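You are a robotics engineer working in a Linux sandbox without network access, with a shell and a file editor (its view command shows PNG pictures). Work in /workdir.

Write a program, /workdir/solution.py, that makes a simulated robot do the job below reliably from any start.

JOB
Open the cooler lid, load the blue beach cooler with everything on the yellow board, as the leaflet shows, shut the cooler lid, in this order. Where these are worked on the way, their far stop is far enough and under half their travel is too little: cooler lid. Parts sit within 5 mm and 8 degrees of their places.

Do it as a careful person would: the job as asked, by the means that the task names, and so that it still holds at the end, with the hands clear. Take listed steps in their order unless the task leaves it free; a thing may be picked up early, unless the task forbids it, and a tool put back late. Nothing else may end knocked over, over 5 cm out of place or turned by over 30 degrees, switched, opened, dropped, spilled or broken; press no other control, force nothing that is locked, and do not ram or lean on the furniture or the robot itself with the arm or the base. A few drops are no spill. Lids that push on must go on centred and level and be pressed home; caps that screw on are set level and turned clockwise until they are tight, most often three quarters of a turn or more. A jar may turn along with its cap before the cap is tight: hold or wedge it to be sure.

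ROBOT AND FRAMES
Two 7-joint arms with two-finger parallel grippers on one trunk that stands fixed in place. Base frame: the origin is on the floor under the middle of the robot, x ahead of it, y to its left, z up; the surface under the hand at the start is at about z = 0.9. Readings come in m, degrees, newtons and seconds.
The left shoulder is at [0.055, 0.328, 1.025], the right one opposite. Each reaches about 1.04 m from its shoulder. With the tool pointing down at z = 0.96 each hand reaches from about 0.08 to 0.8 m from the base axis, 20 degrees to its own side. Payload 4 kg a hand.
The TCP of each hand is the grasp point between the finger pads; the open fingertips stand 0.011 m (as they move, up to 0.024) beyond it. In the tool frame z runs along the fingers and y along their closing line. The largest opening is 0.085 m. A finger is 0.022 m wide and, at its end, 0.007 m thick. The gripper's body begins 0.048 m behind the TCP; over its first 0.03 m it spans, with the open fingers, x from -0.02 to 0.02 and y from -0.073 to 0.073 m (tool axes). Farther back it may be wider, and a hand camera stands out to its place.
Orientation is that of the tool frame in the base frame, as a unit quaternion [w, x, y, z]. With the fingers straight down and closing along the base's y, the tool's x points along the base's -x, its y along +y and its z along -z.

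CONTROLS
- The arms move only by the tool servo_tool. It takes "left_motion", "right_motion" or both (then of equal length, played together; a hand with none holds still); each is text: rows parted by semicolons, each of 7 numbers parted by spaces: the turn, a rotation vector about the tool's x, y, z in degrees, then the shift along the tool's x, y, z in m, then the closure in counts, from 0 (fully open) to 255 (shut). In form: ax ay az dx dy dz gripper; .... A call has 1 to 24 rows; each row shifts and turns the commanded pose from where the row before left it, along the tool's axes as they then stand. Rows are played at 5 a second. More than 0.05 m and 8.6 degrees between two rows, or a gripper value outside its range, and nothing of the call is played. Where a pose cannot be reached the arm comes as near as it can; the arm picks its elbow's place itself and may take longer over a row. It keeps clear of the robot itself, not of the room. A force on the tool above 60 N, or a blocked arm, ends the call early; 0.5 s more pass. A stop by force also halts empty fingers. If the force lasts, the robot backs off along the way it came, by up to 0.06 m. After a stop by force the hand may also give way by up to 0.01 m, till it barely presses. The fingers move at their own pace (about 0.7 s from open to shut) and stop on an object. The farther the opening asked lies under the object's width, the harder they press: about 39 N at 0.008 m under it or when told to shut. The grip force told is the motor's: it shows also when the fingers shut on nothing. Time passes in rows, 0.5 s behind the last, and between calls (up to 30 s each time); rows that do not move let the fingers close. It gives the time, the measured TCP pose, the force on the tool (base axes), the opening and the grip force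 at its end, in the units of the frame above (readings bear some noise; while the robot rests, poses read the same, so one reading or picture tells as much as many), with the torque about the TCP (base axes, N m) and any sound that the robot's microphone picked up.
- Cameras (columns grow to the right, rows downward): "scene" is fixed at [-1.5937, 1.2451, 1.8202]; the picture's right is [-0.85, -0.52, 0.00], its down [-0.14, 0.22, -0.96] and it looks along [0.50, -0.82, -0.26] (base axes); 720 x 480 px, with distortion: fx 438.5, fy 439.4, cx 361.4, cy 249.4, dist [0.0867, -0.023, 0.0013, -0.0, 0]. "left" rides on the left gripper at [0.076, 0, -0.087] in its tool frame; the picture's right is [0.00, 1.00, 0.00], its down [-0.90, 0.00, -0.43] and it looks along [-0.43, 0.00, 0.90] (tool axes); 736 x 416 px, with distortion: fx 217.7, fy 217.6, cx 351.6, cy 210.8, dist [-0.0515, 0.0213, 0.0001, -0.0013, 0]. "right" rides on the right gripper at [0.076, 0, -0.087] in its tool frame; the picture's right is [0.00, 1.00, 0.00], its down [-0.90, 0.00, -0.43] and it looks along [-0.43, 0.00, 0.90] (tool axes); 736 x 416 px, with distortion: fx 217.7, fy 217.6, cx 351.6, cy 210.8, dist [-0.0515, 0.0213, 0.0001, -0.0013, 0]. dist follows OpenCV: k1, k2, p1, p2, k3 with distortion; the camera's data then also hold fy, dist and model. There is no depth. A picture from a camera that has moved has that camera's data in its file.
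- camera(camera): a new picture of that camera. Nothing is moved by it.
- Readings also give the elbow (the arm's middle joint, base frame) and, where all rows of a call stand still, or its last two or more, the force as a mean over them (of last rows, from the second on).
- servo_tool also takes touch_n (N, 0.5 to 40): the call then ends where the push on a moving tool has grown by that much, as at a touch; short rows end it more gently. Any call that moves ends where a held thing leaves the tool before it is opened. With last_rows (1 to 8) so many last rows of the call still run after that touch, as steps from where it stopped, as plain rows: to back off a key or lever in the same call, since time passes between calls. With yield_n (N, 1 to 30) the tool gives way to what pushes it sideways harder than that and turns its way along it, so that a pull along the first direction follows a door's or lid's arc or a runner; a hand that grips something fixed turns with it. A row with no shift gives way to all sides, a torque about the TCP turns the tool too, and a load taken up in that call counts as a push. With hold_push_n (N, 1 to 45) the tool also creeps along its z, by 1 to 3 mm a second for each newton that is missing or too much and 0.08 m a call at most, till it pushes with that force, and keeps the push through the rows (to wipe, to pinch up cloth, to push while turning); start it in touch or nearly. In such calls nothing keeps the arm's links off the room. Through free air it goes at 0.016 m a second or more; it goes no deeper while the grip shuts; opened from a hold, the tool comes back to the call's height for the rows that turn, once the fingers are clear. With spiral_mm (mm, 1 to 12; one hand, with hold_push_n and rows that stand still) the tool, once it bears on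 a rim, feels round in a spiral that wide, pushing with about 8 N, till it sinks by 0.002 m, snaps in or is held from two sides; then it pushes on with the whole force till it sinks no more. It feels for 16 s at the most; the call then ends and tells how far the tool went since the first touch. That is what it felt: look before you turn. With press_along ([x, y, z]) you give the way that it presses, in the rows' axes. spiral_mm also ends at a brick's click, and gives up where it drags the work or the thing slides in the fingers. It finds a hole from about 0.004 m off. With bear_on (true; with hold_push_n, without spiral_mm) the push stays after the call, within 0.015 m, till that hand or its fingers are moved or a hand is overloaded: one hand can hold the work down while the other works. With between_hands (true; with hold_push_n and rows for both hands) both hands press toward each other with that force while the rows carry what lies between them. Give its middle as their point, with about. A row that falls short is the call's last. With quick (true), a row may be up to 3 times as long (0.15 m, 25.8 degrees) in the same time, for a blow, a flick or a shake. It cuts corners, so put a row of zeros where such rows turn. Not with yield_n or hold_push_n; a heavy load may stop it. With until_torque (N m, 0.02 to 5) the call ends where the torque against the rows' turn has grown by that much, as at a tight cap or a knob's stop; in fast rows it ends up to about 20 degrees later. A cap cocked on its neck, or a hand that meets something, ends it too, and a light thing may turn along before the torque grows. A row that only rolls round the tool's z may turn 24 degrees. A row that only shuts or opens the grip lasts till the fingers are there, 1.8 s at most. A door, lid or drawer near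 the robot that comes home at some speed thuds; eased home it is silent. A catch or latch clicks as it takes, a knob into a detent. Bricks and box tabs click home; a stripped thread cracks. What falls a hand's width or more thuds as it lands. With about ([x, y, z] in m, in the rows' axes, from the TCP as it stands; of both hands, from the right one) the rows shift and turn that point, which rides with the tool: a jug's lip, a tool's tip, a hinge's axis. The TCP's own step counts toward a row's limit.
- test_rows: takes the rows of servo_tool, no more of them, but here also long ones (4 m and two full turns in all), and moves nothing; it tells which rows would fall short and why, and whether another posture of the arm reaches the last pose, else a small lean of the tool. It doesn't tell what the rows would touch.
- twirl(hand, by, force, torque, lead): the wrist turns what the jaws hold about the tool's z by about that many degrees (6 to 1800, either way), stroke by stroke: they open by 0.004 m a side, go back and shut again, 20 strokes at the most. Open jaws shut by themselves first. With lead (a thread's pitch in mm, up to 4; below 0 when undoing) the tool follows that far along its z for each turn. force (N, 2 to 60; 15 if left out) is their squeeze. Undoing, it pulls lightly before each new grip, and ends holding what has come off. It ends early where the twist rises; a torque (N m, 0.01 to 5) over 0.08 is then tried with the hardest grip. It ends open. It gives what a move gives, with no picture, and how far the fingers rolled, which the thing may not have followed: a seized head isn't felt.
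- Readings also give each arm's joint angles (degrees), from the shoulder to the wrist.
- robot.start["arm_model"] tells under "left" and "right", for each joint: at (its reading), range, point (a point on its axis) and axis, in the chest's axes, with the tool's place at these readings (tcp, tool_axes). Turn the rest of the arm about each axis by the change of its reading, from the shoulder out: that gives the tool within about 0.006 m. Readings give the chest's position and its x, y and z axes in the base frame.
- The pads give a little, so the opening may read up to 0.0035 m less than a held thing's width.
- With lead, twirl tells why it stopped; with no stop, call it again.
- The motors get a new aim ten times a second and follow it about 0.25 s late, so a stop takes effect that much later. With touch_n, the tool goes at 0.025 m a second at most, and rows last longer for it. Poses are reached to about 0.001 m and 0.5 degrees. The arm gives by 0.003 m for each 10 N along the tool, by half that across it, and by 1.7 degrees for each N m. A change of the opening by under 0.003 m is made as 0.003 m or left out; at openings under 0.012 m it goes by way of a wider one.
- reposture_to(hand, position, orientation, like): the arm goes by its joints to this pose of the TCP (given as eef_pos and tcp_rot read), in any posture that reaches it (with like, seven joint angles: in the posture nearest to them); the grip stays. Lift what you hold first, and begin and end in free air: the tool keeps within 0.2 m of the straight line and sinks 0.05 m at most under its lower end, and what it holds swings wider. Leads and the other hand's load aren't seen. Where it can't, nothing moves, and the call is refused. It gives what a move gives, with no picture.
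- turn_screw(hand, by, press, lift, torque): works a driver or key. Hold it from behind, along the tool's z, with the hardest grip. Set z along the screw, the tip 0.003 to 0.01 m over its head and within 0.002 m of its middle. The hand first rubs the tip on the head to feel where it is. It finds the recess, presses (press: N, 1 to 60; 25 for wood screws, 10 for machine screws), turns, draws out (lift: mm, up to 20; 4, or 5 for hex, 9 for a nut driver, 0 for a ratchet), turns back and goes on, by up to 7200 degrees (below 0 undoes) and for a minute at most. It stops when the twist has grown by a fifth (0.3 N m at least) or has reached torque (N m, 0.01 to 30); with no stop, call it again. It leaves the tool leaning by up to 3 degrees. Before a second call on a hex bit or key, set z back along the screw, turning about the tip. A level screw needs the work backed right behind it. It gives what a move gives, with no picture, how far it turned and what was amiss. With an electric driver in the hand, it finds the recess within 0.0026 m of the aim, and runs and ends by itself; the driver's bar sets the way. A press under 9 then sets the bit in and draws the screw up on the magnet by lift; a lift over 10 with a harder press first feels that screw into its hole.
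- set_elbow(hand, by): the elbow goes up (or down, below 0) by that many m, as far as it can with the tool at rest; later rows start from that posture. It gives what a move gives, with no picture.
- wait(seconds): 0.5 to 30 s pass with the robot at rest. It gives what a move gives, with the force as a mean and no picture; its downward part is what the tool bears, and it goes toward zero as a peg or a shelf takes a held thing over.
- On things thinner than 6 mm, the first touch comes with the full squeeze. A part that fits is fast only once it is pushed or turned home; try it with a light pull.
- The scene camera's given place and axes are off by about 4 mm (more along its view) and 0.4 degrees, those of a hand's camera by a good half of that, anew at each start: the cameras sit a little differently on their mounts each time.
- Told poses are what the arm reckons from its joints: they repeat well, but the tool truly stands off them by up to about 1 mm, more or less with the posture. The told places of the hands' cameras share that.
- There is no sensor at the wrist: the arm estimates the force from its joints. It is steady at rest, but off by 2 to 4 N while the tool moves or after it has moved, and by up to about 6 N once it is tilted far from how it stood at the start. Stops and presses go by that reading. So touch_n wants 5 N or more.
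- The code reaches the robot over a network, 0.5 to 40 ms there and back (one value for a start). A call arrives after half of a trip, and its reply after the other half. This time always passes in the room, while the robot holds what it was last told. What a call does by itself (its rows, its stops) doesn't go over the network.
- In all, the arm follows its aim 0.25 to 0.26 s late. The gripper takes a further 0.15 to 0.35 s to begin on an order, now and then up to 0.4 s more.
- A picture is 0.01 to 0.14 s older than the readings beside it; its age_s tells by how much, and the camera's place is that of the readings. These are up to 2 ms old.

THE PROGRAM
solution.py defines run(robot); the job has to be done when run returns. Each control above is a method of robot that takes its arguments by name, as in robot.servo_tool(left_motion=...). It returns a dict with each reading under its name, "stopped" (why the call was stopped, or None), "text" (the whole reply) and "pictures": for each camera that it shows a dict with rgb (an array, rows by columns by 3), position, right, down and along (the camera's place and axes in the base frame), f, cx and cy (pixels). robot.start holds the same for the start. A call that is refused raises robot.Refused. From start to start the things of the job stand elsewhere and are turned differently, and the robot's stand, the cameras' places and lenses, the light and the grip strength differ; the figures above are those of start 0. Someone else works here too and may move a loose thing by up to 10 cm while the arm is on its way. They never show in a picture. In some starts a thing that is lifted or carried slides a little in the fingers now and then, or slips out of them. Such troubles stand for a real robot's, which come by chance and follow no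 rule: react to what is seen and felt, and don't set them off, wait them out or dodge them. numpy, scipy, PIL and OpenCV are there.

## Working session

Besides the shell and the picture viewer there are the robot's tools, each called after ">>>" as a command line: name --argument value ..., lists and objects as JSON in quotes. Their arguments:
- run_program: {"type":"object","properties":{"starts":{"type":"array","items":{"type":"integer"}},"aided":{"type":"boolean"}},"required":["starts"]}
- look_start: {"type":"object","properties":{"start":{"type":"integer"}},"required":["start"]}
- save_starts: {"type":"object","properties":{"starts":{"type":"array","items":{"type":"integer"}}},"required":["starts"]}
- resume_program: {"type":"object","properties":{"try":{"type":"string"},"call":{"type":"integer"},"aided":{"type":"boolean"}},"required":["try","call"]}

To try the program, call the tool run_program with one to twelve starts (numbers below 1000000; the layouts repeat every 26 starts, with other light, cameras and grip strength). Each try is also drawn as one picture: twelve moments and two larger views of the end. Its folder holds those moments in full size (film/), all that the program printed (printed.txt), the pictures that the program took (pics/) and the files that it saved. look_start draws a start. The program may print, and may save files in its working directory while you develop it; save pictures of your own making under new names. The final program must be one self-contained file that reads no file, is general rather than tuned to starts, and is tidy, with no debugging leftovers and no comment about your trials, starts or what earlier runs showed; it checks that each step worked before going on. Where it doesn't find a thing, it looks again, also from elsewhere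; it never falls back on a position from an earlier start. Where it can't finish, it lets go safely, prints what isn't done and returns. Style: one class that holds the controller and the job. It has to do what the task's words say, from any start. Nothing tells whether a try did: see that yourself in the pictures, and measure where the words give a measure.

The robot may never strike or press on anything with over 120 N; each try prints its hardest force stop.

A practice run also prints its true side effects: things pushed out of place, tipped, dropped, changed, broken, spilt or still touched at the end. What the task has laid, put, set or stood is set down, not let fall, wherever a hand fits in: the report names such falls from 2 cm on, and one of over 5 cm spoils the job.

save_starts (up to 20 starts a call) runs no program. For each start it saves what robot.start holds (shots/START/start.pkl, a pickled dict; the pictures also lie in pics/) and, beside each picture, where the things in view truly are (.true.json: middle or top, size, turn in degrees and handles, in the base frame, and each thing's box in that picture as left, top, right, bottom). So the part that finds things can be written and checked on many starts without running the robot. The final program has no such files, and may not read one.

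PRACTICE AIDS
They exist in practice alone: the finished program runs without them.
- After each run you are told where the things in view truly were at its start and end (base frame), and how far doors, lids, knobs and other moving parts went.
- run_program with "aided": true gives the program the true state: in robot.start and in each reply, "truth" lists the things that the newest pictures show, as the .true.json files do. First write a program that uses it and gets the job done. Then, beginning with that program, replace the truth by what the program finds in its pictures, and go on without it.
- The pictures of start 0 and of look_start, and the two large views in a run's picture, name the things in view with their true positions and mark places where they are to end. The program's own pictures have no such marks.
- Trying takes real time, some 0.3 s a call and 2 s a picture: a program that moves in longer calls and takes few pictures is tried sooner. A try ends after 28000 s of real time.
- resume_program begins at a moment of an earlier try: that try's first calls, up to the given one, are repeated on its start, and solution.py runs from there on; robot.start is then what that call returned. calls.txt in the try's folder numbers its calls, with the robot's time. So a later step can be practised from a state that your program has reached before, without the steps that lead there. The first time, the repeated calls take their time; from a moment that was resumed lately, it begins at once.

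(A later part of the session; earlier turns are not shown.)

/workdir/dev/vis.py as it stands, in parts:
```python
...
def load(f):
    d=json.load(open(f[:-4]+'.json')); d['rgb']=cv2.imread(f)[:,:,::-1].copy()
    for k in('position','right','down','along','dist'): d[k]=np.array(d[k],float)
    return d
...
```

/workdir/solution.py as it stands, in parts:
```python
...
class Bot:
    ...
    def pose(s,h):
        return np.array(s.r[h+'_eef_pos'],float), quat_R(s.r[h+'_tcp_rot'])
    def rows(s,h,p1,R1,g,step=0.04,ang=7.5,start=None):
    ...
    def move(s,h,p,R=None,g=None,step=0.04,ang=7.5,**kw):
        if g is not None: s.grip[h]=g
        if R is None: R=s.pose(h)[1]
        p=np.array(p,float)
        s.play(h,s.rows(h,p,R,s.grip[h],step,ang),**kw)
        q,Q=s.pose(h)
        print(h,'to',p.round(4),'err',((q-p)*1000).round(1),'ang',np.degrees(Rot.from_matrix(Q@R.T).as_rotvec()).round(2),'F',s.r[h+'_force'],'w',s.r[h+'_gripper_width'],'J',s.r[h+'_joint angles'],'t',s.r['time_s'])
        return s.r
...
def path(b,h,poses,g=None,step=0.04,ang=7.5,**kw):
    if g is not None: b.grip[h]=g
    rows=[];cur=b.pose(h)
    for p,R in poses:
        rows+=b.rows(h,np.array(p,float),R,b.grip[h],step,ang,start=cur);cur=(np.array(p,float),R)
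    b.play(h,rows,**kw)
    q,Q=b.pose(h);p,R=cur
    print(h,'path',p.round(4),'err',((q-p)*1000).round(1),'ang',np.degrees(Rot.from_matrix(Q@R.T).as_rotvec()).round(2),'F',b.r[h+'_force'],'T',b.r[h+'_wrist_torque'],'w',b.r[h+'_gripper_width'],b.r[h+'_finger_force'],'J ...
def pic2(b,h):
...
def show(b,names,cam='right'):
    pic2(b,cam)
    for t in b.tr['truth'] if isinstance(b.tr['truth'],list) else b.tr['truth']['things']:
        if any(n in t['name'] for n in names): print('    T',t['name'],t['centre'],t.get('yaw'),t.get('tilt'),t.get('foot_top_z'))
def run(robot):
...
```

View /workdir/v/a.png

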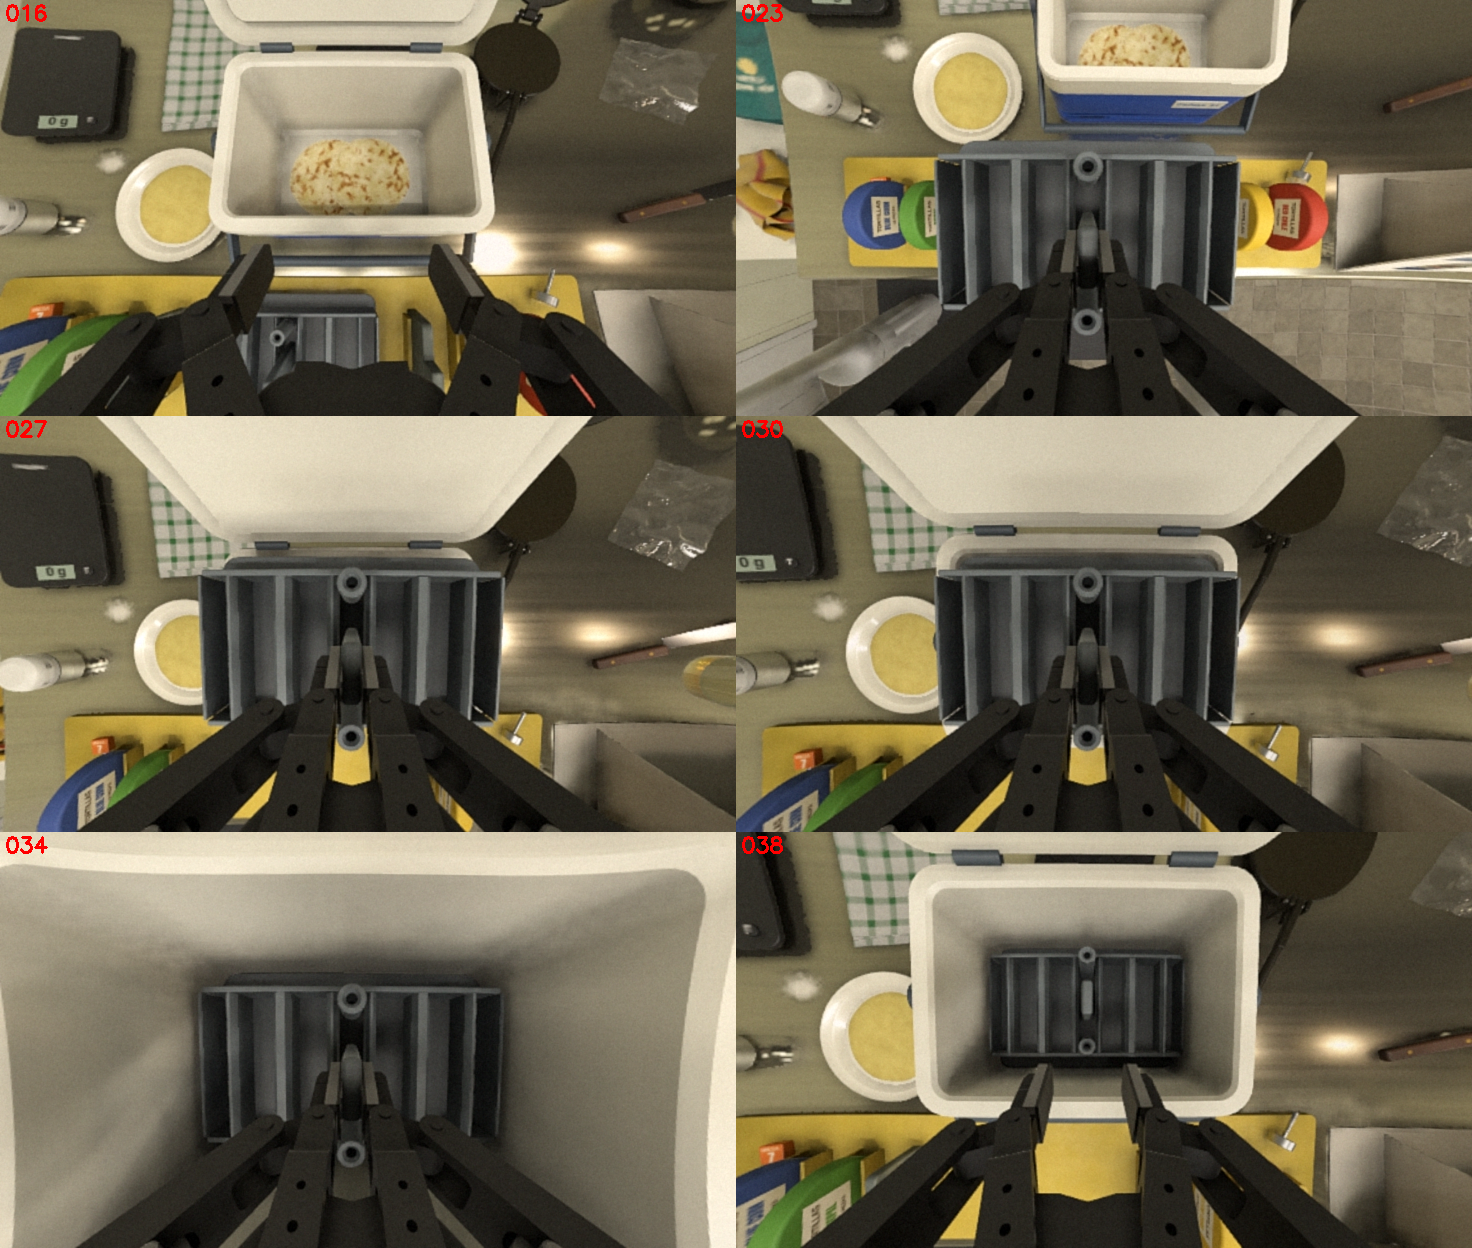

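View /workdir/v/b.png

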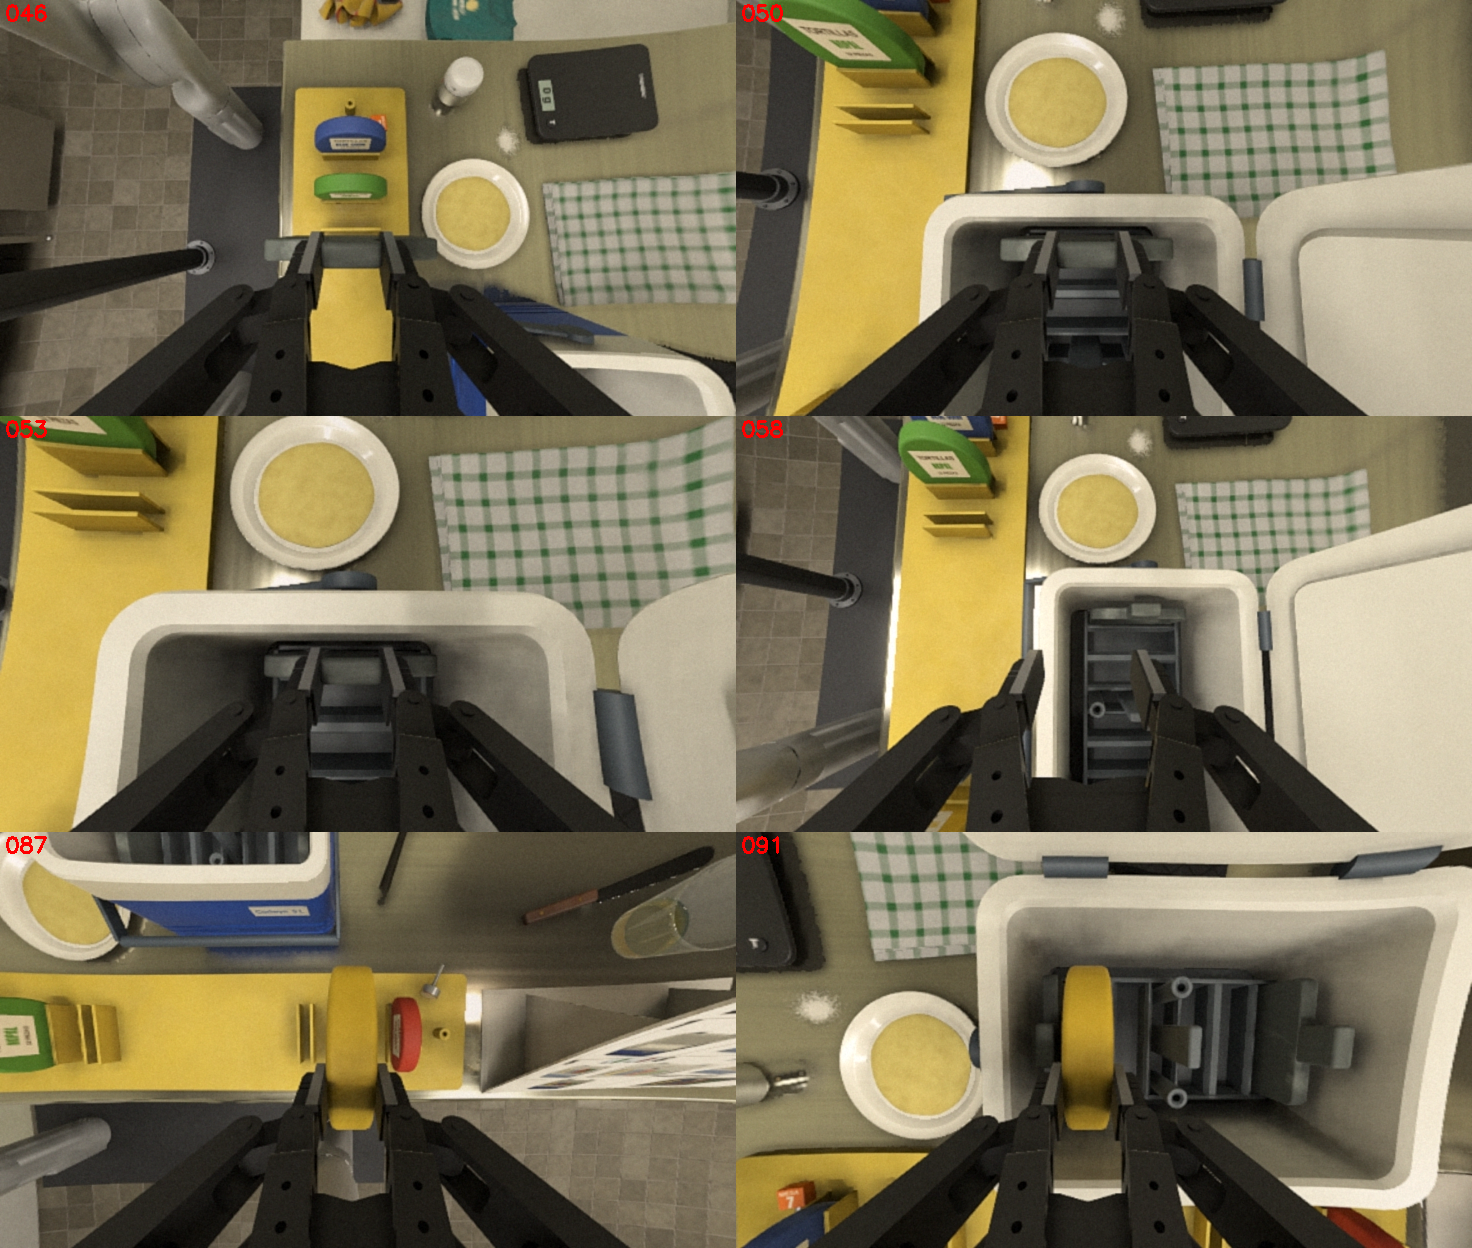

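```bash
cd /workdir; grep -E "^right" runs/009_start1/printed.txt | sed -E 's/ err .* J / J /' | cut -c1-150 | sed -n '1,52p'; sed -n 75p runs/009_start1/printed.txt | cut -c200-900; python -c "
import pickle;s=pickle.load(open('shots/1/start.pkl','rb'));m=s['arm_model']['right']
for k,v in m.items(): print(k,v)"
```

```text
right to [ 0.36  -0.335  1.16 ] J [101.4, -26.5, 65.5, 89.0, 24.7, 101.6, 147.1] t 1.2
right path [ 0.45   -0.205   1.1083] J [-8.8, -15.6, -36.2, 127.2, 38.1, 23.4, -59.6] t 6.7 []
right path [ 0.4815 -0.205   1.0837] J [-24.4, -9.8, -49.4, 127.9, 53.0, 17.5, -73.3] t 8.2 []
right path [ 0.7796 -0.205   1.2809] J [-8.7, 29.3, -47.1, 58.6, 54.2, 52.0, -39.7] t 17.5 []
right path [ 0.5805 -0.2048  1.26  ] J [-26.0, 5.0, -53.5, 81.0, 26.9, 56.4, -32.9] t 20.3 []
right to [ 0.4754 -0.205   1.1613] J [-33.2, -9.0, -50.3, 100.2, 5.0, 52.0, -20.9] t 21.6
right path [ 0.3294 -0.118   1.1107] J [-30.3, -18.6, -59.7, 103.8, -5.4, 66.5, -29.5] t 24.4 []
right path [ 0.3294 -0.118   1.0307] J [-38.4, -16.4, -72.4, 115.8, -3.9, 51.3, -33.8] t 25.9 []
right path [ 0.3294 -0.118   1.2107] J [-30.9, -15.8, -58.5, 84.9, -3.1, 84.2, -29.0] t 29.7 []
right path [ 0.5984 -0.206   1.2037] J [-15.7, 28.2, -63.2, 58.2, 39.0, 88.4, -35.2] t 33.2 []
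right path [ 0.5984 -0.206   1.1637] J [-19.1, 28.4, -64.5, 66.7, 39.2, 81.6, -37.8] t 36.4 []
right path [ 0.5984 -0.206   1.0287] J [-21.1, 31.3, -60.3, 87.0, 43.7, 61.8, -47.0] t 43.5 []
right path [ 0.5388 -0.2062  1.1363] J [-28.3, 20.0, -67.4, 82.3, 32.6, 72.5, -40.0] t 47.1 []
right path [0.337  0.0543 1.0973] J [-10.3, 17.0, -64.7, 94.9, -4.1, 54.3, 41.7] t 52.9 []
right path [0.337  0.0543 1.0173] J [-6.6, 21.7, -61.0, 106.2, -1.0, 39.3, 41.8] t 54.2 []
right path [0.337  0.0543 1.1923] J [-8.7, 14.4, -64.1, 78.6, -5.0, 71.2, 38.3] t 58.3 []
right path [ 0.606  -0.1052  1.0923] J [-15.4, 43.9, -56.4, 56.5, 8.8, 80.0, 62.7] t 63.0 []
right path [ 0.606  -0.1052  1.0213] J [-17.3, 45.4, -55.7, 64.1, 9.2, 72.3, 64.3] t 66.9 []
right path [ 0.5469 -0.1543  1.1535] J [-26.8, 34.2, -60.2, 62.6, 2.2, 84.7, 65.3] t 70.3 []
right path [ 0.336  -0.2903  1.0973] J [-87.7, -43.2, -68.7, 98.8, -12.2, 87.1, -69.6] t 77.5 []
right path [ 0.336  -0.2903  1.0173] J [-89.5, -48.4, -74.8, 109.4, -17.8, 76.5, -70.2] t 78.8 []
right path [ 0.336  -0.2903  1.1923] J [-89.2, -37.9, -65.1, 82.9, -7.4, 100.7, -67.0] t 83.0 []
right path [ 0.606  -0.3088  1.0923] J [-146.9, -42.6, -134.8, 50.3, 1.0, 95.0, -86.8] t 88.4 []
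right path [ 0.606  -0.3088  1.0213] J [-145.1, -43.9, -134.4, 58.0, 0.2, 87.4, -88.8] t 92.3 []
right path [ 0.5465 -0.2592  1.1542] J [-138.1, -36.8, -132.7, 49.5, 3.8, 103.8, -89.8] t 95.9 []
right path [ 0.3151 -0.373   1.0979] J [-122.7, 32.4, -143.1, 116.1, 27.8, 72.5, -26.2] t 101.8 []
right path [ 0.3151 -0.373   1.0179] J [-121.4, 31.1, -135.4, 129.1, 31.5, 57.5, -27.8] t 103.3 []
right path [ 0.3151 -0.373   1.1929] J [-121.7, 30.4, -146.5, 98.2, 24.8, 88.5, -22.7] t 107.7 []
right path [ 0.5851 -0.1285  1.0929] J [-126.8, -27.2, -129.6, 74.2, -18.6, 67.7, -5.7] t 112.6 []
right path [ 0.5851 -0.1285  1.0219] J [-126.8, -27.7, -130.7, 79.4, -19.5, 61.9, -4.6] t 115.9 []
right path [ 0.5244 -0.128   1.1608] J [-117.5, -19.1, -125.8, 72.6, -11.4, 75.8, -11.4] t 119.3 []
right path [0.3171 0.217  1.0979] J [-92.2, -25.6, -142.5, 68.8, 0.9, 78.6, -54.9] t 123.4 ['right hand out of reach, approached as far as the arm can
right path [0.3171 0.217  1.0179] J [-92.2, -25.5, -142.5, 68.9, 0.8, 78.5, -54.9] t 124.1 ['right hand out of reach, approached as far as the arm can
right path [0.3171 0.217  1.1929] J [-92.2, -25.5, -142.5, 68.9, 0.8, 78.5, -54.9] t 126.3 ['right hand out of reach, approached as far as the arm can
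right path [ 0.5851 -0.1715  1.0929] J [-135.7, -22.8, -138.8, 77.1, -13.5, 65.6, -4.7] t 131.3 []
right path [ 0.5851 -0.1715  1.0219] J [-135.2, -25.2, -139.5, 87.6, -15.8, 53.2, -2.7] t 135.7 []
right path [ 0.5255 -0.1718  1.1235] J [-126.5, -14.1, -136.7, 83.1, -5.6, 66.5, -11.1] t 139.3 []
right path [0.3171 0.137  1.0979] J [-93.5, -23.1, -148.5, 72.8, 5.2, 76.8, -59.3] t 143.4 ['right hand out of reach, approached as far as the arm can
right path [0.3171 0.137  1.0179] J [-92.3, -29.2, -149.5, 79.6, 3.4, 65.1, -62.7] t 144.9 []
right path [0.3171 0.137  1.1929] J [-92.7, -27.7, -150.0, 74.3, 4.4, 71.4, -62.2] t 147.1 ['right hand out of reach, approached as far as the arm can
right path [ 0.5851 -0.2855  1.0929] J [-147.5, -17.1, -137.6, 81.5, -16.1, 64.1, 11.0] t 153.1 []
right path [ 0.5851 -0.2855  1.0219] J [-146.2, -17.3, -136.1, 82.6, -16.4, 62.8, 11.5] t 155.2 []
right path [ 0.5261 -0.2896  1.2104] J [-139.0, -8.0, -133.6, 74.2, -7.8, 77.6, 4.6] t 158.9 []
right path [ 0.3151 -0.453   1.0979] J [-130.2, 34.3, -132.5, 112.6, 26.9, 72.0, -7.2] t 162.8 []
right path [ 0.3151 -0.453   1.0179] J [-128.3, 33.2, -123.9, 125.0, 30.8, 57.2, -8.9] t 164.1 []
right path [ 0.3151 -0.453   1.1929] J [-130.1, 31.0, -137.1, 95.2, 23.2, 87.3, -4.2] t 167.9 []
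right path [ 0.5851 -0.2425  1.0929] J [-131.4, -23.2, -115.8, 71.7, -25.3, 74.8, 11.4] t 172.6 []
right path [ 0.5851 -0.2425  1.0219] J [-131.1, -23.1, -115.4, 71.8, -25.3, 74.8, 11.4] t 174.6 []
right path [ 0.5291 -0.2456  1.2611] J [-125.2, -15.9, -112.3, 60.7, -18.5, 89.5, 5.6] t 178.3 ['heard: thud']
right to [ 0.5337 -0.206   1.1101] J [-117.7, -19.3, -114.1, 85.0, -19.1, 67.3, 3.7] t 180.6
ght hand out of reach, approached as far as the arm can: row 13 (row 13: the arm would meet the other arm; short by 0.03 m and 0.0 degrees)']
at [104.27, -27.55, 70.05, 92.96, 26.1, 96.47, 146.78]
range [[-175.0, 175.0], [-126.0, 126.0], [-175.0, 175.0], [2.0, 145.0], [-175.0, 175.0], [-117.0, 117.0], [-175.0, 175.0]]
point [[0.06, -0.33, -0.1284], [0.0652, -0.3287, 0.0], [0.0954, -0.4214, 0.1865], [0.1159, -0.5111, 0.3758], [0.2854, -0.3924, 0.4019], [0.3732, -0.3343, 0.4138], [0.3732, -0.3346, 0.2463]]
axis [[0.0, 0.0, 1.0], [-0.9691, -0.2465, 0.0], [-0.114, 0.4483, -0.8866], [-0.5361, 0.7236, 0.4348], [-0.8294, -0.5473, -0.1119], [-0.5505, 0.8348, -0.0027], [-0.0009, 0.0027, 1.0]]
slides [False, False, False, False, False, False, False]
tcp [0.3733, -0.335, 0.1043]
tool_axes [[-1.0, -0.0033, -0.0009], [-0.0033, 1.0, -0.0027], [0.0009, -0.0027, -1.0]]
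```

```bash
cd /workdir; cat > dev/lay.py <<'E'
import json,glob,numpy as np
def things(S):
    T={}
    for c in('scene','left','right'):
        for t in json.load(open(f'shots/{S}/pics/000_{c}.true.json'))['things']:
            k=t['name']
            if k=='warming stone': k+=' %.2f'%t['centre'][1]
            T[k]=t
    return T
if __name__=='__main__':
  for S in range(26):
    T=things(S);B=T['yellow parts board'];b=np.array(B['centre']);c=T.get('beach cooler',T.get('cooler lid'))['centre']
    s=f"{S:2d} C {c[0]:.3f} {c[1]:.3f} B {b[0]:.3f} {b[1]:.3f} "
    for n in('dial thermometer','table marker','cooler insert'):
        t=T.get(n)
        s+= ('| %4d %4d z%d y%4d t%3d '%(*((np.array(t['centre'])-b)[:2]*1000),t['centre'][2]*1000,t['yaw'],t['tilt'])) if t else '| -- '
    print(s)
E
python dev/lay.py
```

```text
 0 C 0.605 -0.255 B 0.340 -0.190 |  -82 -422 z928 y -63 t 90 |   97  353 z922 y  99 t115 |    9  -55 z973 y 170 t  0 
 1 C 0.605 -0.205 B 0.337 -0.118 |   88 -397 z928 y-116 t 90 |   30  382 z918 y  95 t 90 |    0    0 z973 y -90 t  0 Traceback (most recent call last):
  File "/workdir/dev/lay.py", line 12, in <module>
    T=things(S);B=T['yellow parts board'];b=np.array(B['centre']);c=T.get('beach cooler',T.get('cooler lid'))['centre']
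                  ~^^^^^^^^^^^^^^^^^^^^^^
KeyError: 'yellow parts board'
```

View /workdir/shots/0/pics/000_scene.png

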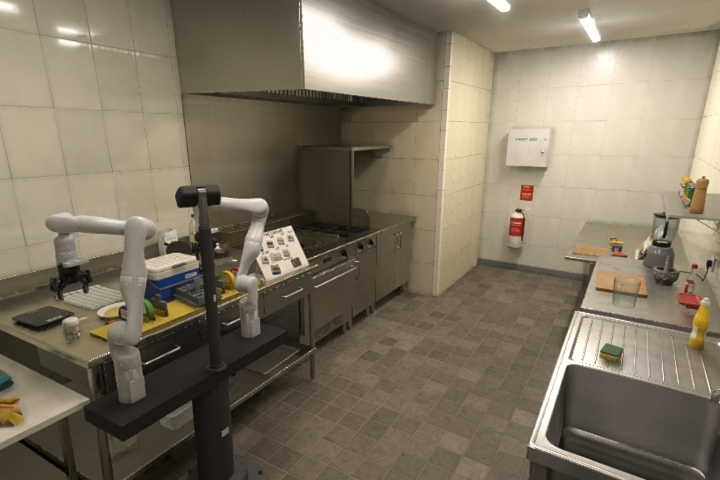

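```bash
cd /workdir; sed -i "s/B=T\['yellow parts board'\];b=np.array(B\['centre'\])/b=np.array(T['yellow parts board']['centre']) if 'yellow parts board' in T else np.array(T['yellow tortilla pack']['centre'])+[0,.255,0]/" dev/lay.py; python dev/lay.py
```

```text
 0 C 0.605 -0.255 B 0.340 -0.190 |  -82 -422 z928 y -63 t 90 |   97  353 z922 y  99 t115 |    9  -55 z973 y 170 t  0 
 1 C 0.605 -0.205 B 0.337 -0.118 |   88 -397 z928 y-116 t 90 |   30  382 z918 y  95 t 90 |    0    0 z973 y -90 t  0 
 2 C 0.603 -0.105 B 0.330 -0.017 |   54 -387 z928 y  98 t 90 |  -13  402 z918 y  13 t 90 |    3    0 z973 y -91 t  0 
 3 C 0.705 -0.255 B 0.437 -0.173 |  -92 -266 z928 y-152 t 90 |  -66  378 z918 y -46 t 90 |    0    0 z973 y -90 t  0 
 4 C 0.655 -0.205 B 0.379 -0.138 |   88 -328 z928 y-175 t 90 |  -93  304 z918 y  35 t 90 |    0    0 z973 y -90 t  0 
 5 C 0.653 -0.055 B 0.380 -0.003 |   53 -408 z928 y  15 t 90 |  -62  422 z918 y 135 t 90 |   15  -14 z973 y  88 t  0 
 6 C 0.605 -0.205 B 0.340 -0.140 |  -93 -338 z928 y -22 t 90 |   60  423 z918 y  87 t 90 |  -16  -18 z973 y  92 t  0 
 7 C 0.603 -0.055 B 0.335 0.003 |  -72 -433 z928 y-153 t 90 | -101  328 z923 y -58 t112 |    1  -15 z973 y-169 t  0 
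 8 C 0.655 -0.205 B 0.383 -0.144 |   -3 -436 z928 y -60 t 90 |   80  436 z918 y  14 t 90 |    0    0 z973 y -89 t  0 
 9 C 0.705 -0.255 B 0.434 -0.168 | -- |  -79  433 z918 y -75 t 90 |  -18  -14 z973 y  95 t  0 
10 C 0.605 -0.205 B 0.341 -0.147 |   45 -412 z928 y -62 t 90 |   78  372 z918 y-163 t 90 |    0    0 z973 y -90 t  0 
11 C 0.603 -0.105 B 0.332 -0.055 |   81 -428 z928 y   2 t 90 |  -51  433 z918 y  78 t 90 |    0    0 z973 y -90 t  0 
12 C 0.655 -0.155 B 0.389 -0.075 |   90 -328 z928 y  -5 t 90 |   80  267 z918 y   6 t 90 |   -9  -25 z973 y -83 t  0 
13 C 0.603 -0.105 B 0.323 -0.047 |   46 -413 z928 y  62 t 90 |   89  410 z918 y-124 t 90 |    1    0 z973 y -90 t  0 
14 C 0.605 -0.205 B 0.333 -0.151 |  -90 -438 z916 y-101 t 90 |   83  312 z918 y   7 t 90 |    0    0 z973 y -89 t  0 
15 C 0.605 -0.205 B 0.343 -0.153 |  -31 -379 z928 y  96 t 90 |  -34  418 z918 y -25 t 90 |    0    0 z973 y -90 t  0 
16 C 0.605 -0.205 B 0.329 -0.153 |   95 -247 z928 y -30 t 90 |  -87  261 z918 y 153 t 90 |  -22   14 z973 y 106 t  0 
17 C 0.603 -0.105 B 0.332 -0.040 |  -91 -155 z928 y 106 t 90 |   84  258 z918 y-176 t 90 |   -4    0 z973 y -89 t  0 
18 C 0.603 -0.055 B 0.340 0.010 |  -94 -424 z928 y  32 t 90 |   26  383 z918 y -79 t 90 |  -13   -1 z973 y-113 t  0 
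19 C 0.605 -0.205 B 0.354 -0.116 |   48 -430 z928 y 116 t 90 |   90  300 z918 y -59 t 90 |   -6  -48 z973 y 170 t  0 
20 C 0.705 -0.255 B 0.428 -0.187 |   35 -435 z928 y  95 t 90 |   87  323 z918 y-139 t 90 |    0    0 z973 y -90 t  0 
21 C 0.655 -0.205 B 0.388 -0.110 |  -64 -411 z928 y 141 t 90 |   87  104 z918 y 158 t 90 |   23  -27 z967 y-179 t  3 
22 C 0.603 -0.105 B 0.325 -0.041 |  -87 -388 z928 y-126 t 90 |   57  430 z918 y-153 t 90 |  -14   23 z973 y  93 t  0 
23 C 0.653 -0.105 B 0.382 -0.029 |  -52 -406 z928 y  70 t 90 |  -91  200 z918 y 135 t 90 |    0    0 z973 y -91 t  0 
24 C 0.605 -0.205 B 0.335 -0.134 |  -36 -114 z928 y-114 t 90 |   -6  386 z918 y-105 t 90 |    9   27 z972 y   1 t  5 
25 C 0.603 -0.055 B 0.341 0.020 |   72 -398 z928 y 146 t 90 | -106  213 z923 y 141 t108 |   -4    0 z973 y -89 t  0 
```

```bash
mkdir -p /workdir/dev2 && cd /workdir && cat > dev2/ctl.py <<'E'
import numpy as np
import cv2
from scipy.spatial.transform import Rotation

COUNTER = 0.900
BOARD = COUNTER + 0.012
RIM = COUNTER + 0.165
FLOOR = COUNTER + 0.018
OPENING = 0.0852
CAMERA = np.array([0.076, 0.0, -0.087])
SIDE = {"left": 1, "right": -1}
PINS = {"thermometer": dict(tube=0.048, stem=0.044, lies=0.016, width=0.032, hold=(0.002, 0.004)),
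        "marker": dict(tube=-0.048, stem=0.046, lies=0.006, width=0.030, hold=(-0.0057, 0.008))}
SLOTS = {"yellow": 0.0785, "blue": 0.0355, "green": -0.0785, "red": -0.0355}


class Trouble(Exception):
    pass


def shift(x=0.0, y=0.0, z=0.0):
    pose = np.eye(4)
    pose[:3, 3] = x, y, z
    return pose


def turn(axis, degrees):
    pose = np.eye(4)
    pose[:3, :3] = Rotation.from_euler(axis, degrees, degrees=True).as_matrix()
    return pose


def tool(yaw=0.0, pitch=0.0, spin=0.0):
    return turn("z", yaw) @ turn("y", -pitch) @ turn("x", 180) @ turn("z", spin)


def inv(pose):
    return np.linalg.inv(pose)


def heading(pose):
    return np.degrees(np.arctan2(pose[1, 0], pose[0, 0]))


def wrap(angle, period=360.0):
    return (angle + period / 2) % period - period / 2


def gap(a, b):
    return np.linalg.norm(a[:3, 3] - b[:3, 3]), np.degrees(Rotation.from_matrix(a[:3, :3].T @ b[:3, :3]).magnitude())


def at_height(pose, z):
    return shift(z=z - pose[2, 3]) @ pose


def fingertip(width):
    return 0.011 + 0.93 * (np.sqrt(0.05715 ** 2 - (0.0376 - (OPENING - width) / 2) ** 2) - 0.043)


class CoolerJob:
    def __init__(self, robot):
        self.robot = robot
        self.state = robot.start
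        self.width = {"left": OPENING, "right": OPENING}
        self.cooler = self.insert = self.board = None

    # ---- controller
    def tcp(self, hand):
        w, x, y, z = self.state[hand + "_tcp_rot"]
        pose = shift(*self.state[hand + "_eef_pos"])
        pose[:3, :3] = Rotation.from_quat([x, y, z, w]).as_matrix()
        return pose

    def rows(self, hand, poses, step=0.04):
        closure = int(np.clip(round(255 * (1 - self.width[hand] / OPENING)), 0, 255))
        rows, here = [], self.tcp(hand)
        for pose in poses:
            distance, angle = gap(here, pose)
            count = int(max(1, np.ceil(distance / step), np.ceil(angle / min(7.5, 250 * step))))
            twist = Rotation.from_matrix(here[:3, :3].T @ pose[:3, :3]).as_rotvec() / count
            for k in range(count):
                axes = here[:3, :3] @ Rotation.from_rotvec(twist * k).as_matrix()
                row = [*np.degrees(twist), *(axes.T @ (pose[:3, 3] - here[:3, 3]) / count)]
                rows.append(" ".join(f"{v:.5f}" for v in row) + f" {closure}")
            here = pose
        return rows

    def play(self, hand, rows, **options):
        for first in range(0, len(rows), 24):
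            self.state = self.robot.servo_tool(**{hand + "_motion": "; ".join(rows[first:first + 24])}, **options)
            if self.state["stopped"] or "out of reach" in self.state["text"]:
                return False
        return True

    def move(self, hand, *poses, step=0.04):
        done = self.play(hand, self.rows(hand, poses, step))
        distance, angle = gap(self.tcp(hand), poses[-1])
        self.note("move", hand, poses[-1])
        if not done or distance > 0.006 or angle > 3:
            raise Trouble(f"the {hand} hand did not get where it was sent: " + self.state["text"][-400:])

    def feel(self, hand, pose, force=6, step=0.005):
        for _ in range(2):
            if self.play(hand, self.rows(hand, [pose], step), touch_n=force):
                break
        self.note("feel", hand, pose)
        return gap(self.tcp(hand), pose)[0]

    def grip(self, hand, width):
        self.width[hand] = width
        self.play(hand, self.rows(hand, [self.tcp(hand)]))
        self.note("grip", hand, self.tcp(hand))
        return self.state[hand + "_gripper_width"]

    def wrist(self, hand, pose):
        return pose[:3, 3] - 0.309 * pose[:3, 2] - [0.06, 0.33 * SIDE[hand], 1.025]

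    def stretch(self, hand, pose):
        return np.linalg.norm(self.wrist(hand, pose))

    def reposture(self, hand, pose):
        x, y, _ = self.wrist(hand, pose)
        azimuth = np.degrees(np.arctan2(y, x))
        side = pose[:3, 1]
        roll = wrap(np.degrees(np.arctan2(side[0], -side[1])) - azimuth)
        qx, qy, qz, qw = Rotation.from_matrix(pose[:3, :3]).as_quat()
        try:
            self.state = self.robot.reposture_to(hand=hand, position=pose[:3, 3].tolist(), orientation=[qw, qx, qy, qz],
                                                 like=[-azimuth, 0.0, 0.0, 85.0, 0.0, 70.0, float(roll)])
        except self.robot.Refused as refusal:
            raise Trouble(f"the {hand} arm cannot take the posture: {refusal}")
        self.note("repo", hand, pose)

    def travel(self, hand, pose, height=RIM + 0.075):
        here = self.tcp(hand)
        self.move(hand, at_height(here, max(here[2, 3], height)), at_height(pose, max(pose[2, 3], height)), pose)

    def approach(self, hand, pose):
        """Takes the empty hand to a pose over the board, by way of an unwound posture high above it."""
        here = self.tcp(hand)
        hub = shift(0.36, 0.28 * SIDE[hand], 1.26) @ tool(0, 20)
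        joints = self.state[hand + "_joint angles"]
        if abs(joints[0]) > 70 or abs(joints[2]) > 70 or abs(joints[6]) > 100:
            self.move(hand, at_height(here, max(here[2, 3], RIM + 0.075)), shift(*(hub[:3, 3] - here[:3, 3])) @ here)
            self.reposture(hand, hub)
        here = self.tcp(hand)
        if gap(here, pose)[1] > 100:
            self.travel(hand, shift(*(pose[:3, 3] - here[:3, 3])) @ here, 1.24) if False else None
        self.travel(hand, pose)

    def park(self, hand):
        here = self.tcp(hand)
        spot = shift(0.30, 0.52 * SIDE[hand], 1.30) @ tool(30 * SIDE[hand], 20)
        if gap(here, spot)[0] < 0.01:
            return
        self.width[hand] = OPENING
        self.move(hand, at_height(here, max(here[2, 3], RIM + 0.075)), shift(0.34 - here[0, 3], 0.36 * SIDE[hand] - here[1, 3], 1.28 - here[2, 3]) @ here)
        self.reposture(hand, spot)

    def use(self, hand):
        self.park("left" if hand == "right" else "right")

    def viewpoint(self, target, distance, attitude, up=12):
        sight = attitude[:3, :3] @ [-np.sin(np.radians(up)), 0, np.cos(np.radians(up))]
        return shift(*(np.asarray(target) - distance * sight - attitude[:3, :3] @ CAMERA)) @ attitude

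    # ---- lid
    def lid_hold(self, angle):
        radius = 0.2245 - np.interp(angle, [45, 80], [0, 0.0015])
        point = shift(0.107, 0, RIM + 0.001) @ turn("y", angle) @ shift(-radius, 0, 0.013)
        pitch = np.interp(angle, [0, 45, 85, 108], [52, 66, 66, 56])
        return self.cooler @ shift(*point[:3, 3]) @ tool(0, pitch) @ shift(z=-0.0076)

    def open_lid(self):
        hand = "right"
        self.move(hand, shift(0.36, -0.2, 1.27) @ tool(0, 45))
        self.cooler = self.see(hand, "shut cooler", "far")
        self.move(hand, self.viewpoint((self.cooler @ [-0.06, 0, RIM, 1])[:3], 0.27, tool(0, 50)))
        self.cooler = self.see(hand, "shut cooler", "mid")
        self.move(hand, self.lid_hold(0) @ shift(z=-0.05))
        self.cooler = self.see(hand, "shut cooler", "near")
        self.move(hand, self.lid_hold(0) @ shift(z=-0.03), self.lid_hold(0), step=0.01)
        self.grip(hand, 0.0779)
        self.move(hand, *[self.lid_hold(a) for a in np.linspace(3, 106, 35)])
        self.grip(hand, OPENING)
        self.move(hand, shift(-0.06, 0, 0.02) @ self.tcp(hand), self.over_cooler())
        self.cooler = self.see(hand, "open cooler", "mid")

    def over_cooler(self):
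        return self.cooler @ shift(-0.065, 0, RIM + 0.11) @ tool(0, 25)

    def shut_lid(self):
        hand = "right"
        self.use(hand)
        self.width[hand] = OPENING
        self.approach(hand, self.over_cooler())
        self.cooler = self.see(hand, "open cooler", "end")
        hold = self.lid_hold(108)
        self.move(hand, shift(-0.09, 0, 0.03) @ hold)
        self.see(hand, "open cooler", "lid")
        self.move(hand, shift(-0.04, 0, 0.013) @ hold, hold, step=0.01)
        self.grip(hand, 0.0779)
        self.move(hand, *[self.lid_hold(a) for a in np.linspace(105, 9, 33)])
        self.move(hand, *[self.lid_hold(a) for a in np.linspace(8, -0.4, 15)])
        self.grip(hand, OPENING)
        self.move(hand, self.lid_hold(0) @ shift(z=-0.05), step=0.02)
        self.see(hand, "shut cooler", "endnear")
        self.move(hand, self.viewpoint((self.cooler @ [-0.06, 0, RIM, 1])[:3], 0.27, tool(0, 50)))
        self.see(hand, "shut cooler", "end")

    # ---- parts
    def survey(self):
        hand = "right"
        self.width[hand] = OPENING
        self.approach(hand, self.cooler @ shift(-0.32, 0.07, 1.22) @ tool(0, 22))
        self.board = self.see(hand, "board", "survey")

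    def pick(self, hand, name, part, hold, width, opening):
        self.use(hand)
        self.width[hand] = OPENING
        self.approach(hand, self.viewpoint((part @ [0, 0, 0.06, 1])[:3], 0.26, turn("z", heading(part)) @ tool(0, 20)))
        part = self.see(hand, name, "mid", part)
        self.move(hand, shift(z=0.06) @ part @ hold)
        part = self.see(hand, name, "near", part)
        self.width[hand] = opening
        self.move(hand, shift(z=0.04) @ part @ hold)
        self.feel(hand, part @ hold)
        self.grip(hand, 0.0)
        held = inv(self.tcp(hand)) @ part
        self.move(hand, shift(z=0.045) @ self.tcp(hand), step=0.01)
        self.move(hand, shift(z=0.125) @ self.tcp(hand), step=0.025)
        self.see(hand, name, "held", self.tcp(hand) @ held)
        return held

    def within_reach(self, hand, part, held):
        for lean in range(0, 35, 1):
            pose = part @ turn("y", -lean) @ inv(held)
            if self.stretch(hand, pose) < 0.715:
                break
        return pose

    def load_insert(self):
        hand = "right"
        part = self.see(None, "insert", "survey")
        hold = shift(z=0.100) @ tool(0, 22) @ shift(z=0.004 - fingertip(0.01))
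        held = self.pick(hand, "insert", part, hold, 0.01, 0.04)
        self.move(hand, self.cooler @ shift(z=RIM + 0.02) @ inv(held), step=0.025)
        self.cooler = self.see(hand, "open cooler", "hover insert")
        self.move(hand, self.cooler @ shift(z=RIM + 0.008) @ inv(held), step=0.01)
        self.feel(hand, self.cooler @ shift(z=RIM - 0.02) @ inv(held), step=0.002)
        self.feel(hand, self.cooler @ shift(z=FLOOR - 0.002) @ inv(held), force=8)
        self.grip(hand, 0.04)
        self.move(hand, shift(z=0.06) @ self.tcp(hand), self.over_cooler(), step=0.03)
        self.check(hand, "insert")

    def check(self, hand, name):
        self.grip(hand, OPENING)
        self.cooler = self.see(hand, "open cooler", "after " + name)
        self.insert = self.see(None, "insert", "seated")

    def load_stone(self, side):
        hand = "right"
        name = "left stone" if side > 0 else "right stone"
        part = self.see(None, name, "survey")
        hold = shift(z=0.089) @ tool(90 * side, 28) @ shift(z=-fingertip(0.03))
        held = self.pick(hand, name, part, hold, 0.03, 0.055)
        seat = self.insert @ shift(0, 0.1095 * side, 0.020)
        self.move(hand, self.within_reach(hand, seat @ shift(0, -0.02 * side, 0.16), held), step=0.025)
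        self.move(hand, *[self.within_reach(hand, seat @ shift(0, -y * side, z), held) for y, z in ((0.015, 0.13), (0.008, 0.10), (0.004, 0.07), (0, 0.05))], step=0.02)
        self.see(hand, name, "hover", seat)
        self.feel(hand, self.within_reach(hand, seat @ shift(z=0.025), held), step=0.003)
        self.feel(hand, seat @ shift(z=-0.0015) @ inv(held))
        self.grip(hand, 0.05)
        self.move(hand, shift(0, -0.008 * side, 0.04) @ self.tcp(hand), step=0.02)
        self.move(hand, shift(-0.06, -0.05 * side, 0.06) @ self.tcp(hand), self.over_cooler())
        self.check(hand, name)

    def load_pack(self, colour):
        name = colour + " pack"
        part = self.see(None, name, "survey")
        y = SLOTS[colour]
        hold = shift(z=0.0485) @ tool(0, 24) @ shift(z=-0.036 - fingertip(0.026))
        hand = "right" if self.stretch("right", shift(z=0.17) @ part @ hold) < 0.70 else "left"
        held = self.pick(hand, name, part, hold, 0.026, 0.055)
        lean = 6 * np.sign(y) if abs(y) > 0.05 else 0
        seat = self.insert @ shift(0, y + 0.001 * np.sign(y), 0.020 + 0.013 * np.sin(np.radians(abs(lean)))) @ turn("x", lean)
        self.move(hand, self.within_reach(hand, shift(z=0.16) @ seat, held), step=0.025)
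        self.move(hand, *[self.within_reach(hand, seat @ shift(z=z), held) for z in (0.12, 0.08, 0.05)], step=0.02)
        self.see(hand, name, "hover", seat)
        self.feel(hand, seat @ shift(z=-0.0015) @ inv(held))
        self.grip(hand, 0.031)
        self.move(hand, seat @ shift(z=0.035) @ inv(held), step=0.01)
        self.move(hand, shift(-0.03, 0, 0.04) @ self.tcp(hand), self.within_reach(hand, self.cooler @ shift(z=RIM), inv(self.over_cooler()) @ self.cooler @ shift(z=RIM)))
        self.check(hand, name)

    def load_pin(self, name, side):
        pin = PINS[name]
        hand = "left" if side > 0 else "right"
        self.use(hand)
        self.width[hand] = OPENING
        self.approach(hand, self.viewpoint((self.board @ [0, 0.27 * side, BOARD, 1])[:3], 0.40, tool(0, 15), up=18))
        part = self.see(hand, name, "far")
        along = np.degrees(np.arctan2(-part[1, 2], -part[0, 2]))
        yaw = min((wrap(along), wrap(along + 180)), key=lambda a: abs(wrap(a + 45 * side)))
        spot = (part @ [0, 0, -0.022, 1])[:3]
        lean = turn("x", 22 * side if side < 0 else 0)
        attitude = lean @ tool(yaw)
        self.travel(hand, self.viewpoint(spot, 0.27, turn("x", 12 * side) @ tool(0, 15)))
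        part = self.see(hand, name, "mid")
        spot = (part @ [0, 0, -0.022, 1])[:3]
        self.move(hand, shift(*spot) @ attitude @ shift(z=-0.16))
        self.move(hand, shift(*spot) @ attitude @ shift(z=-0.08))
        part = self.see(hand, name, "near")
        spot = (part @ [0, 0, -0.022, 1])[:3]
        depth = 0.0042 if name == "marker" else 0.006
        grasp = shift(*spot) @ attitude @ shift(z=depth - fingertip(0.006))
        self.grip(hand, 0.017)
        self.move(hand, grasp @ shift(z=-0.035))
        self.feel(hand, grasp)
        self.grip(hand, 0.0)
        held = inv(self.tcp(hand)) @ part
        self.move(hand, grasp @ shift(z=-0.04), step=0.01)
        self.move(hand, grasp @ shift(z=-0.17))
        self.see(hand, name, "held")
        end_yaw = 90 if abs(wrap(yaw - along)) < 90 else -90
        rest = self.board @ shift(0.0, 0.06, BOARD + pin["lies"] + 0.0005)
        down = rest @ tool(end_yaw) @ shift(z=depth - fingertip(0.006))
        here = self.tcp(hand)
        self.move(hand, *[shift(*((1 - k) * here[:3, 3] + k * (down[:3, 3] + [0, 0, 0.15]))) @ tool(yaw + k * (end_yaw - yaw)) for k in (0.33, 0.67, 1)])
        stem = self.tcp(hand) @ held
        level = np.degrees(np.arcsin(stem[2, 2]))
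        down = shift(*rest[:3, 3]) @ turn("x", level) @ shift(*-rest[:3, 3]) @ down
        self.move(hand, shift(z=0.03) @ down)
        self.see(hand, name, "lay")
        self.feel(hand, down, step=0.003)
        self.grip(hand, 0.03)
        self.move(hand, shift(z=0.05) @ down, step=0.02)
        self.move(hand, shift(z=0.16) @ down)

        hand = "right"
        self.use(hand)
        self.width[hand] = OPENING
        self.approach(hand, self.viewpoint(rest[:3, 3], 0.25, tool(90, 35)))
        part = self.see(hand, name, "laid mid")
        hold = shift(pin["hold"][0], 0, pin["hold"][1]) @ tool(0, 22, 180) @ shift(z=-fingertip(pin["width"]))
        self.move(hand, shift(z=0.10) @ part @ hold @ shift(z=-0.02))
        self.move(hand, shift(z=0.025) @ part @ hold @ shift(z=-0.02))
        part = self.see(hand, name, "laid near")
        self.width[hand] = pin["width"] + 0.016
        self.move(hand, shift(z=0.02) @ part @ hold)
        self.feel(hand, part @ hold)
        self.see(hand, name, "laid grasp")
        self.grip(hand, 0.0)
        self.see(hand, name, "laid gripped")
        held = inv(self.tcp(hand)) @ part
        self.move(hand, shift(z=0.03) @ self.tcp(hand), step=0.01)
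        self.move(hand, shift(z=0.17) @ self.tcp(hand))
        self.see(hand, name, "held2")
        seat = self.insert @ shift(pin["tube"], 0, 0.096)
        hover = seat @ shift(z=pin["stem"] + 0.012) @ inv(held)
        high = seat @ shift(z=0.125) @ inv(held)
        self.move(hand, self.cooler @ shift(-0.2, 0, RIM + 0.15) @ tool(90, 10), self.cooler @ shift(-0.12, 0, RIM + 0.15) @ tool(135, -15), high)
        self.see(hand, name, "high", seat)
        self.move(hand, hover, step=0.02)
        part = self.see(hand, name, "hover", seat)
        self.feel(hand, seat @ shift(z=0.011) @ inv(held), step=0.002)
        self.see(hand, name, "in", seat)
        self.grip(hand, pin["width"] + 0.005)
        self.move(hand, shift(z=0.04) @ self.tcp(hand), step=0.01)
        self.move(hand, shift(-0.03, 0, 0.06) @ self.tcp(hand))
        self.move(hand, self.cooler @ shift(-0.15, 0, RIM + 0.15) @ tool(90, 0), self.over_cooler())
        self.check(hand, name)

    def run(self):
        self.park("left")
        self.approach("right", shift(0.36, -0.28, 1.26) @ tool(0, 20))
        self.open_lid()
        self.survey()
        self.load_insert()
        for side in (1, -1):
            self.survey()
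            self.load_stone(side)
        for colour in SLOTS:
            self.survey()
            self.load_pack(colour)
        self.load_pin("thermometer", -1)
        self.load_pin("marker", 1)
        self.shut_lid()
E
cat > dev2/aid.py <<'E'

import pickle, traceback
NAMES = {"shut cooler": "beach cooler", "open cooler": "beach cooler", "board": "yellow parts board", "insert": "cooler insert",
         "thermometer": "dial thermometer", "marker": "table marker", "left stone": "warming stone", "right stone": "warming stone"}
def things(r):
    t = r.get("truth") or []
    return t if isinstance(t, list) else t["things"]
def true_pose(name, ts, near=None, board=None):
    c = [t for t in ts if t["name"] == NAMES.get(name, name.replace(" pack", " tortilla pack"))]
    if "cooler" in name and not c:
        c = [dict(centre=[t["pivot"][0] - 0.107, t["pivot"][1], 0], yaw=-90) for t in ts if t["name"] == "cooler lid"]
    if not c: return None
    if "stone" in name:
        if near is not None: c.sort(key=lambda t: np.linalg.norm(np.array(t["centre"]) - near[:3, 3]))
        else:
            c = [t for t in c if t["centre"][2] < 0.975]
            c.sort(key=lambda t: t["centre"][1] * (-1 if "left" in name else 1))
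    t = c[0]; x, y, z = t["centre"]
    if name in PINS:
        P = shift(x, y, z) @ turn("z", t["yaw"] + 90) @ turn("y", -t["tilt"])
        if t["tilt"] > 45: P = P @ turn("z", 180)
        return P @ shift(z=PINS[name]["stem"] - t["size"][2] / 2)
    z = 0 if "cooler" in name or name == "board" else t["foot_top_z"][0]
    return shift(x, y, z) @ turn("z", wrap(t["yaw"] + 90, 180))
class Aided(CoolerJob):
    def __init__(s, robot):
        super().__init__(robot); s.log = open("log.txt", "w"); s.shots = []; s.last = things(robot.start); s.memo = {}
    def note(s, what, hand, pose):
        r = s.state; e = (s.tcp(hand)[:3, 3] - pose[:3, 3]) * 1000
        extra = [l[:160] for l in r["text"].split("\n") if "heard" in l or "reach" in l]
        print(f"{r['time_s']:6.1f} {what} {hand[0]}", pose[:3, 3].round(3), "e", e.round(1), "F", r[hand + "_force"], "w", r[hand + "_gripper_width"], r[hand + "_finger_force"],
              "J", np.round(r[hand + "_joint angles"]).astype(int), (r["stopped"] or "")[:110], *extra, file=s.log, flush=True)
    def see(s, hand, name, tag, near=None):
        if hand:
            r = s.robot.camera(camera=hand); s.last = things(r)
            p = dict(r["pictures"][hand]); p["rgb"] = None
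            s.shots.append(dict(hand=hand, name=name, tag=tag, truth=s.last, pic=p, tcp=s.tcp(hand), width=s.state[hand + "_gripper_width"], time=s.state["time_s"]))
        P = true_pose(name, s.last, near)
        t = [(t["centre"], t.get("yaw"), t.get("tilt")) for t in s.last if t["name"] == NAMES.get(name, name.replace(" pack", " tortilla pack"))]
        print("       see", name, tag, t, file=s.log, flush=True)
        if P is None: P = s.memo[name]
        s.memo[name] = P
        return P
def run(robot):
    j = Aided(robot)
    try: j.run(); print("done", j.state["time_s"])
    except Exception as e: print("FAIL", j.state["time_s"], traceback.format_exc()[-900:])
    pickle.dump(j.shots, open("shots.pkl", "wb"))
E
cat dev2/ctl.py dev2/aid.py > solution.py; python -c "import solution"
```

```text
(no output)
```

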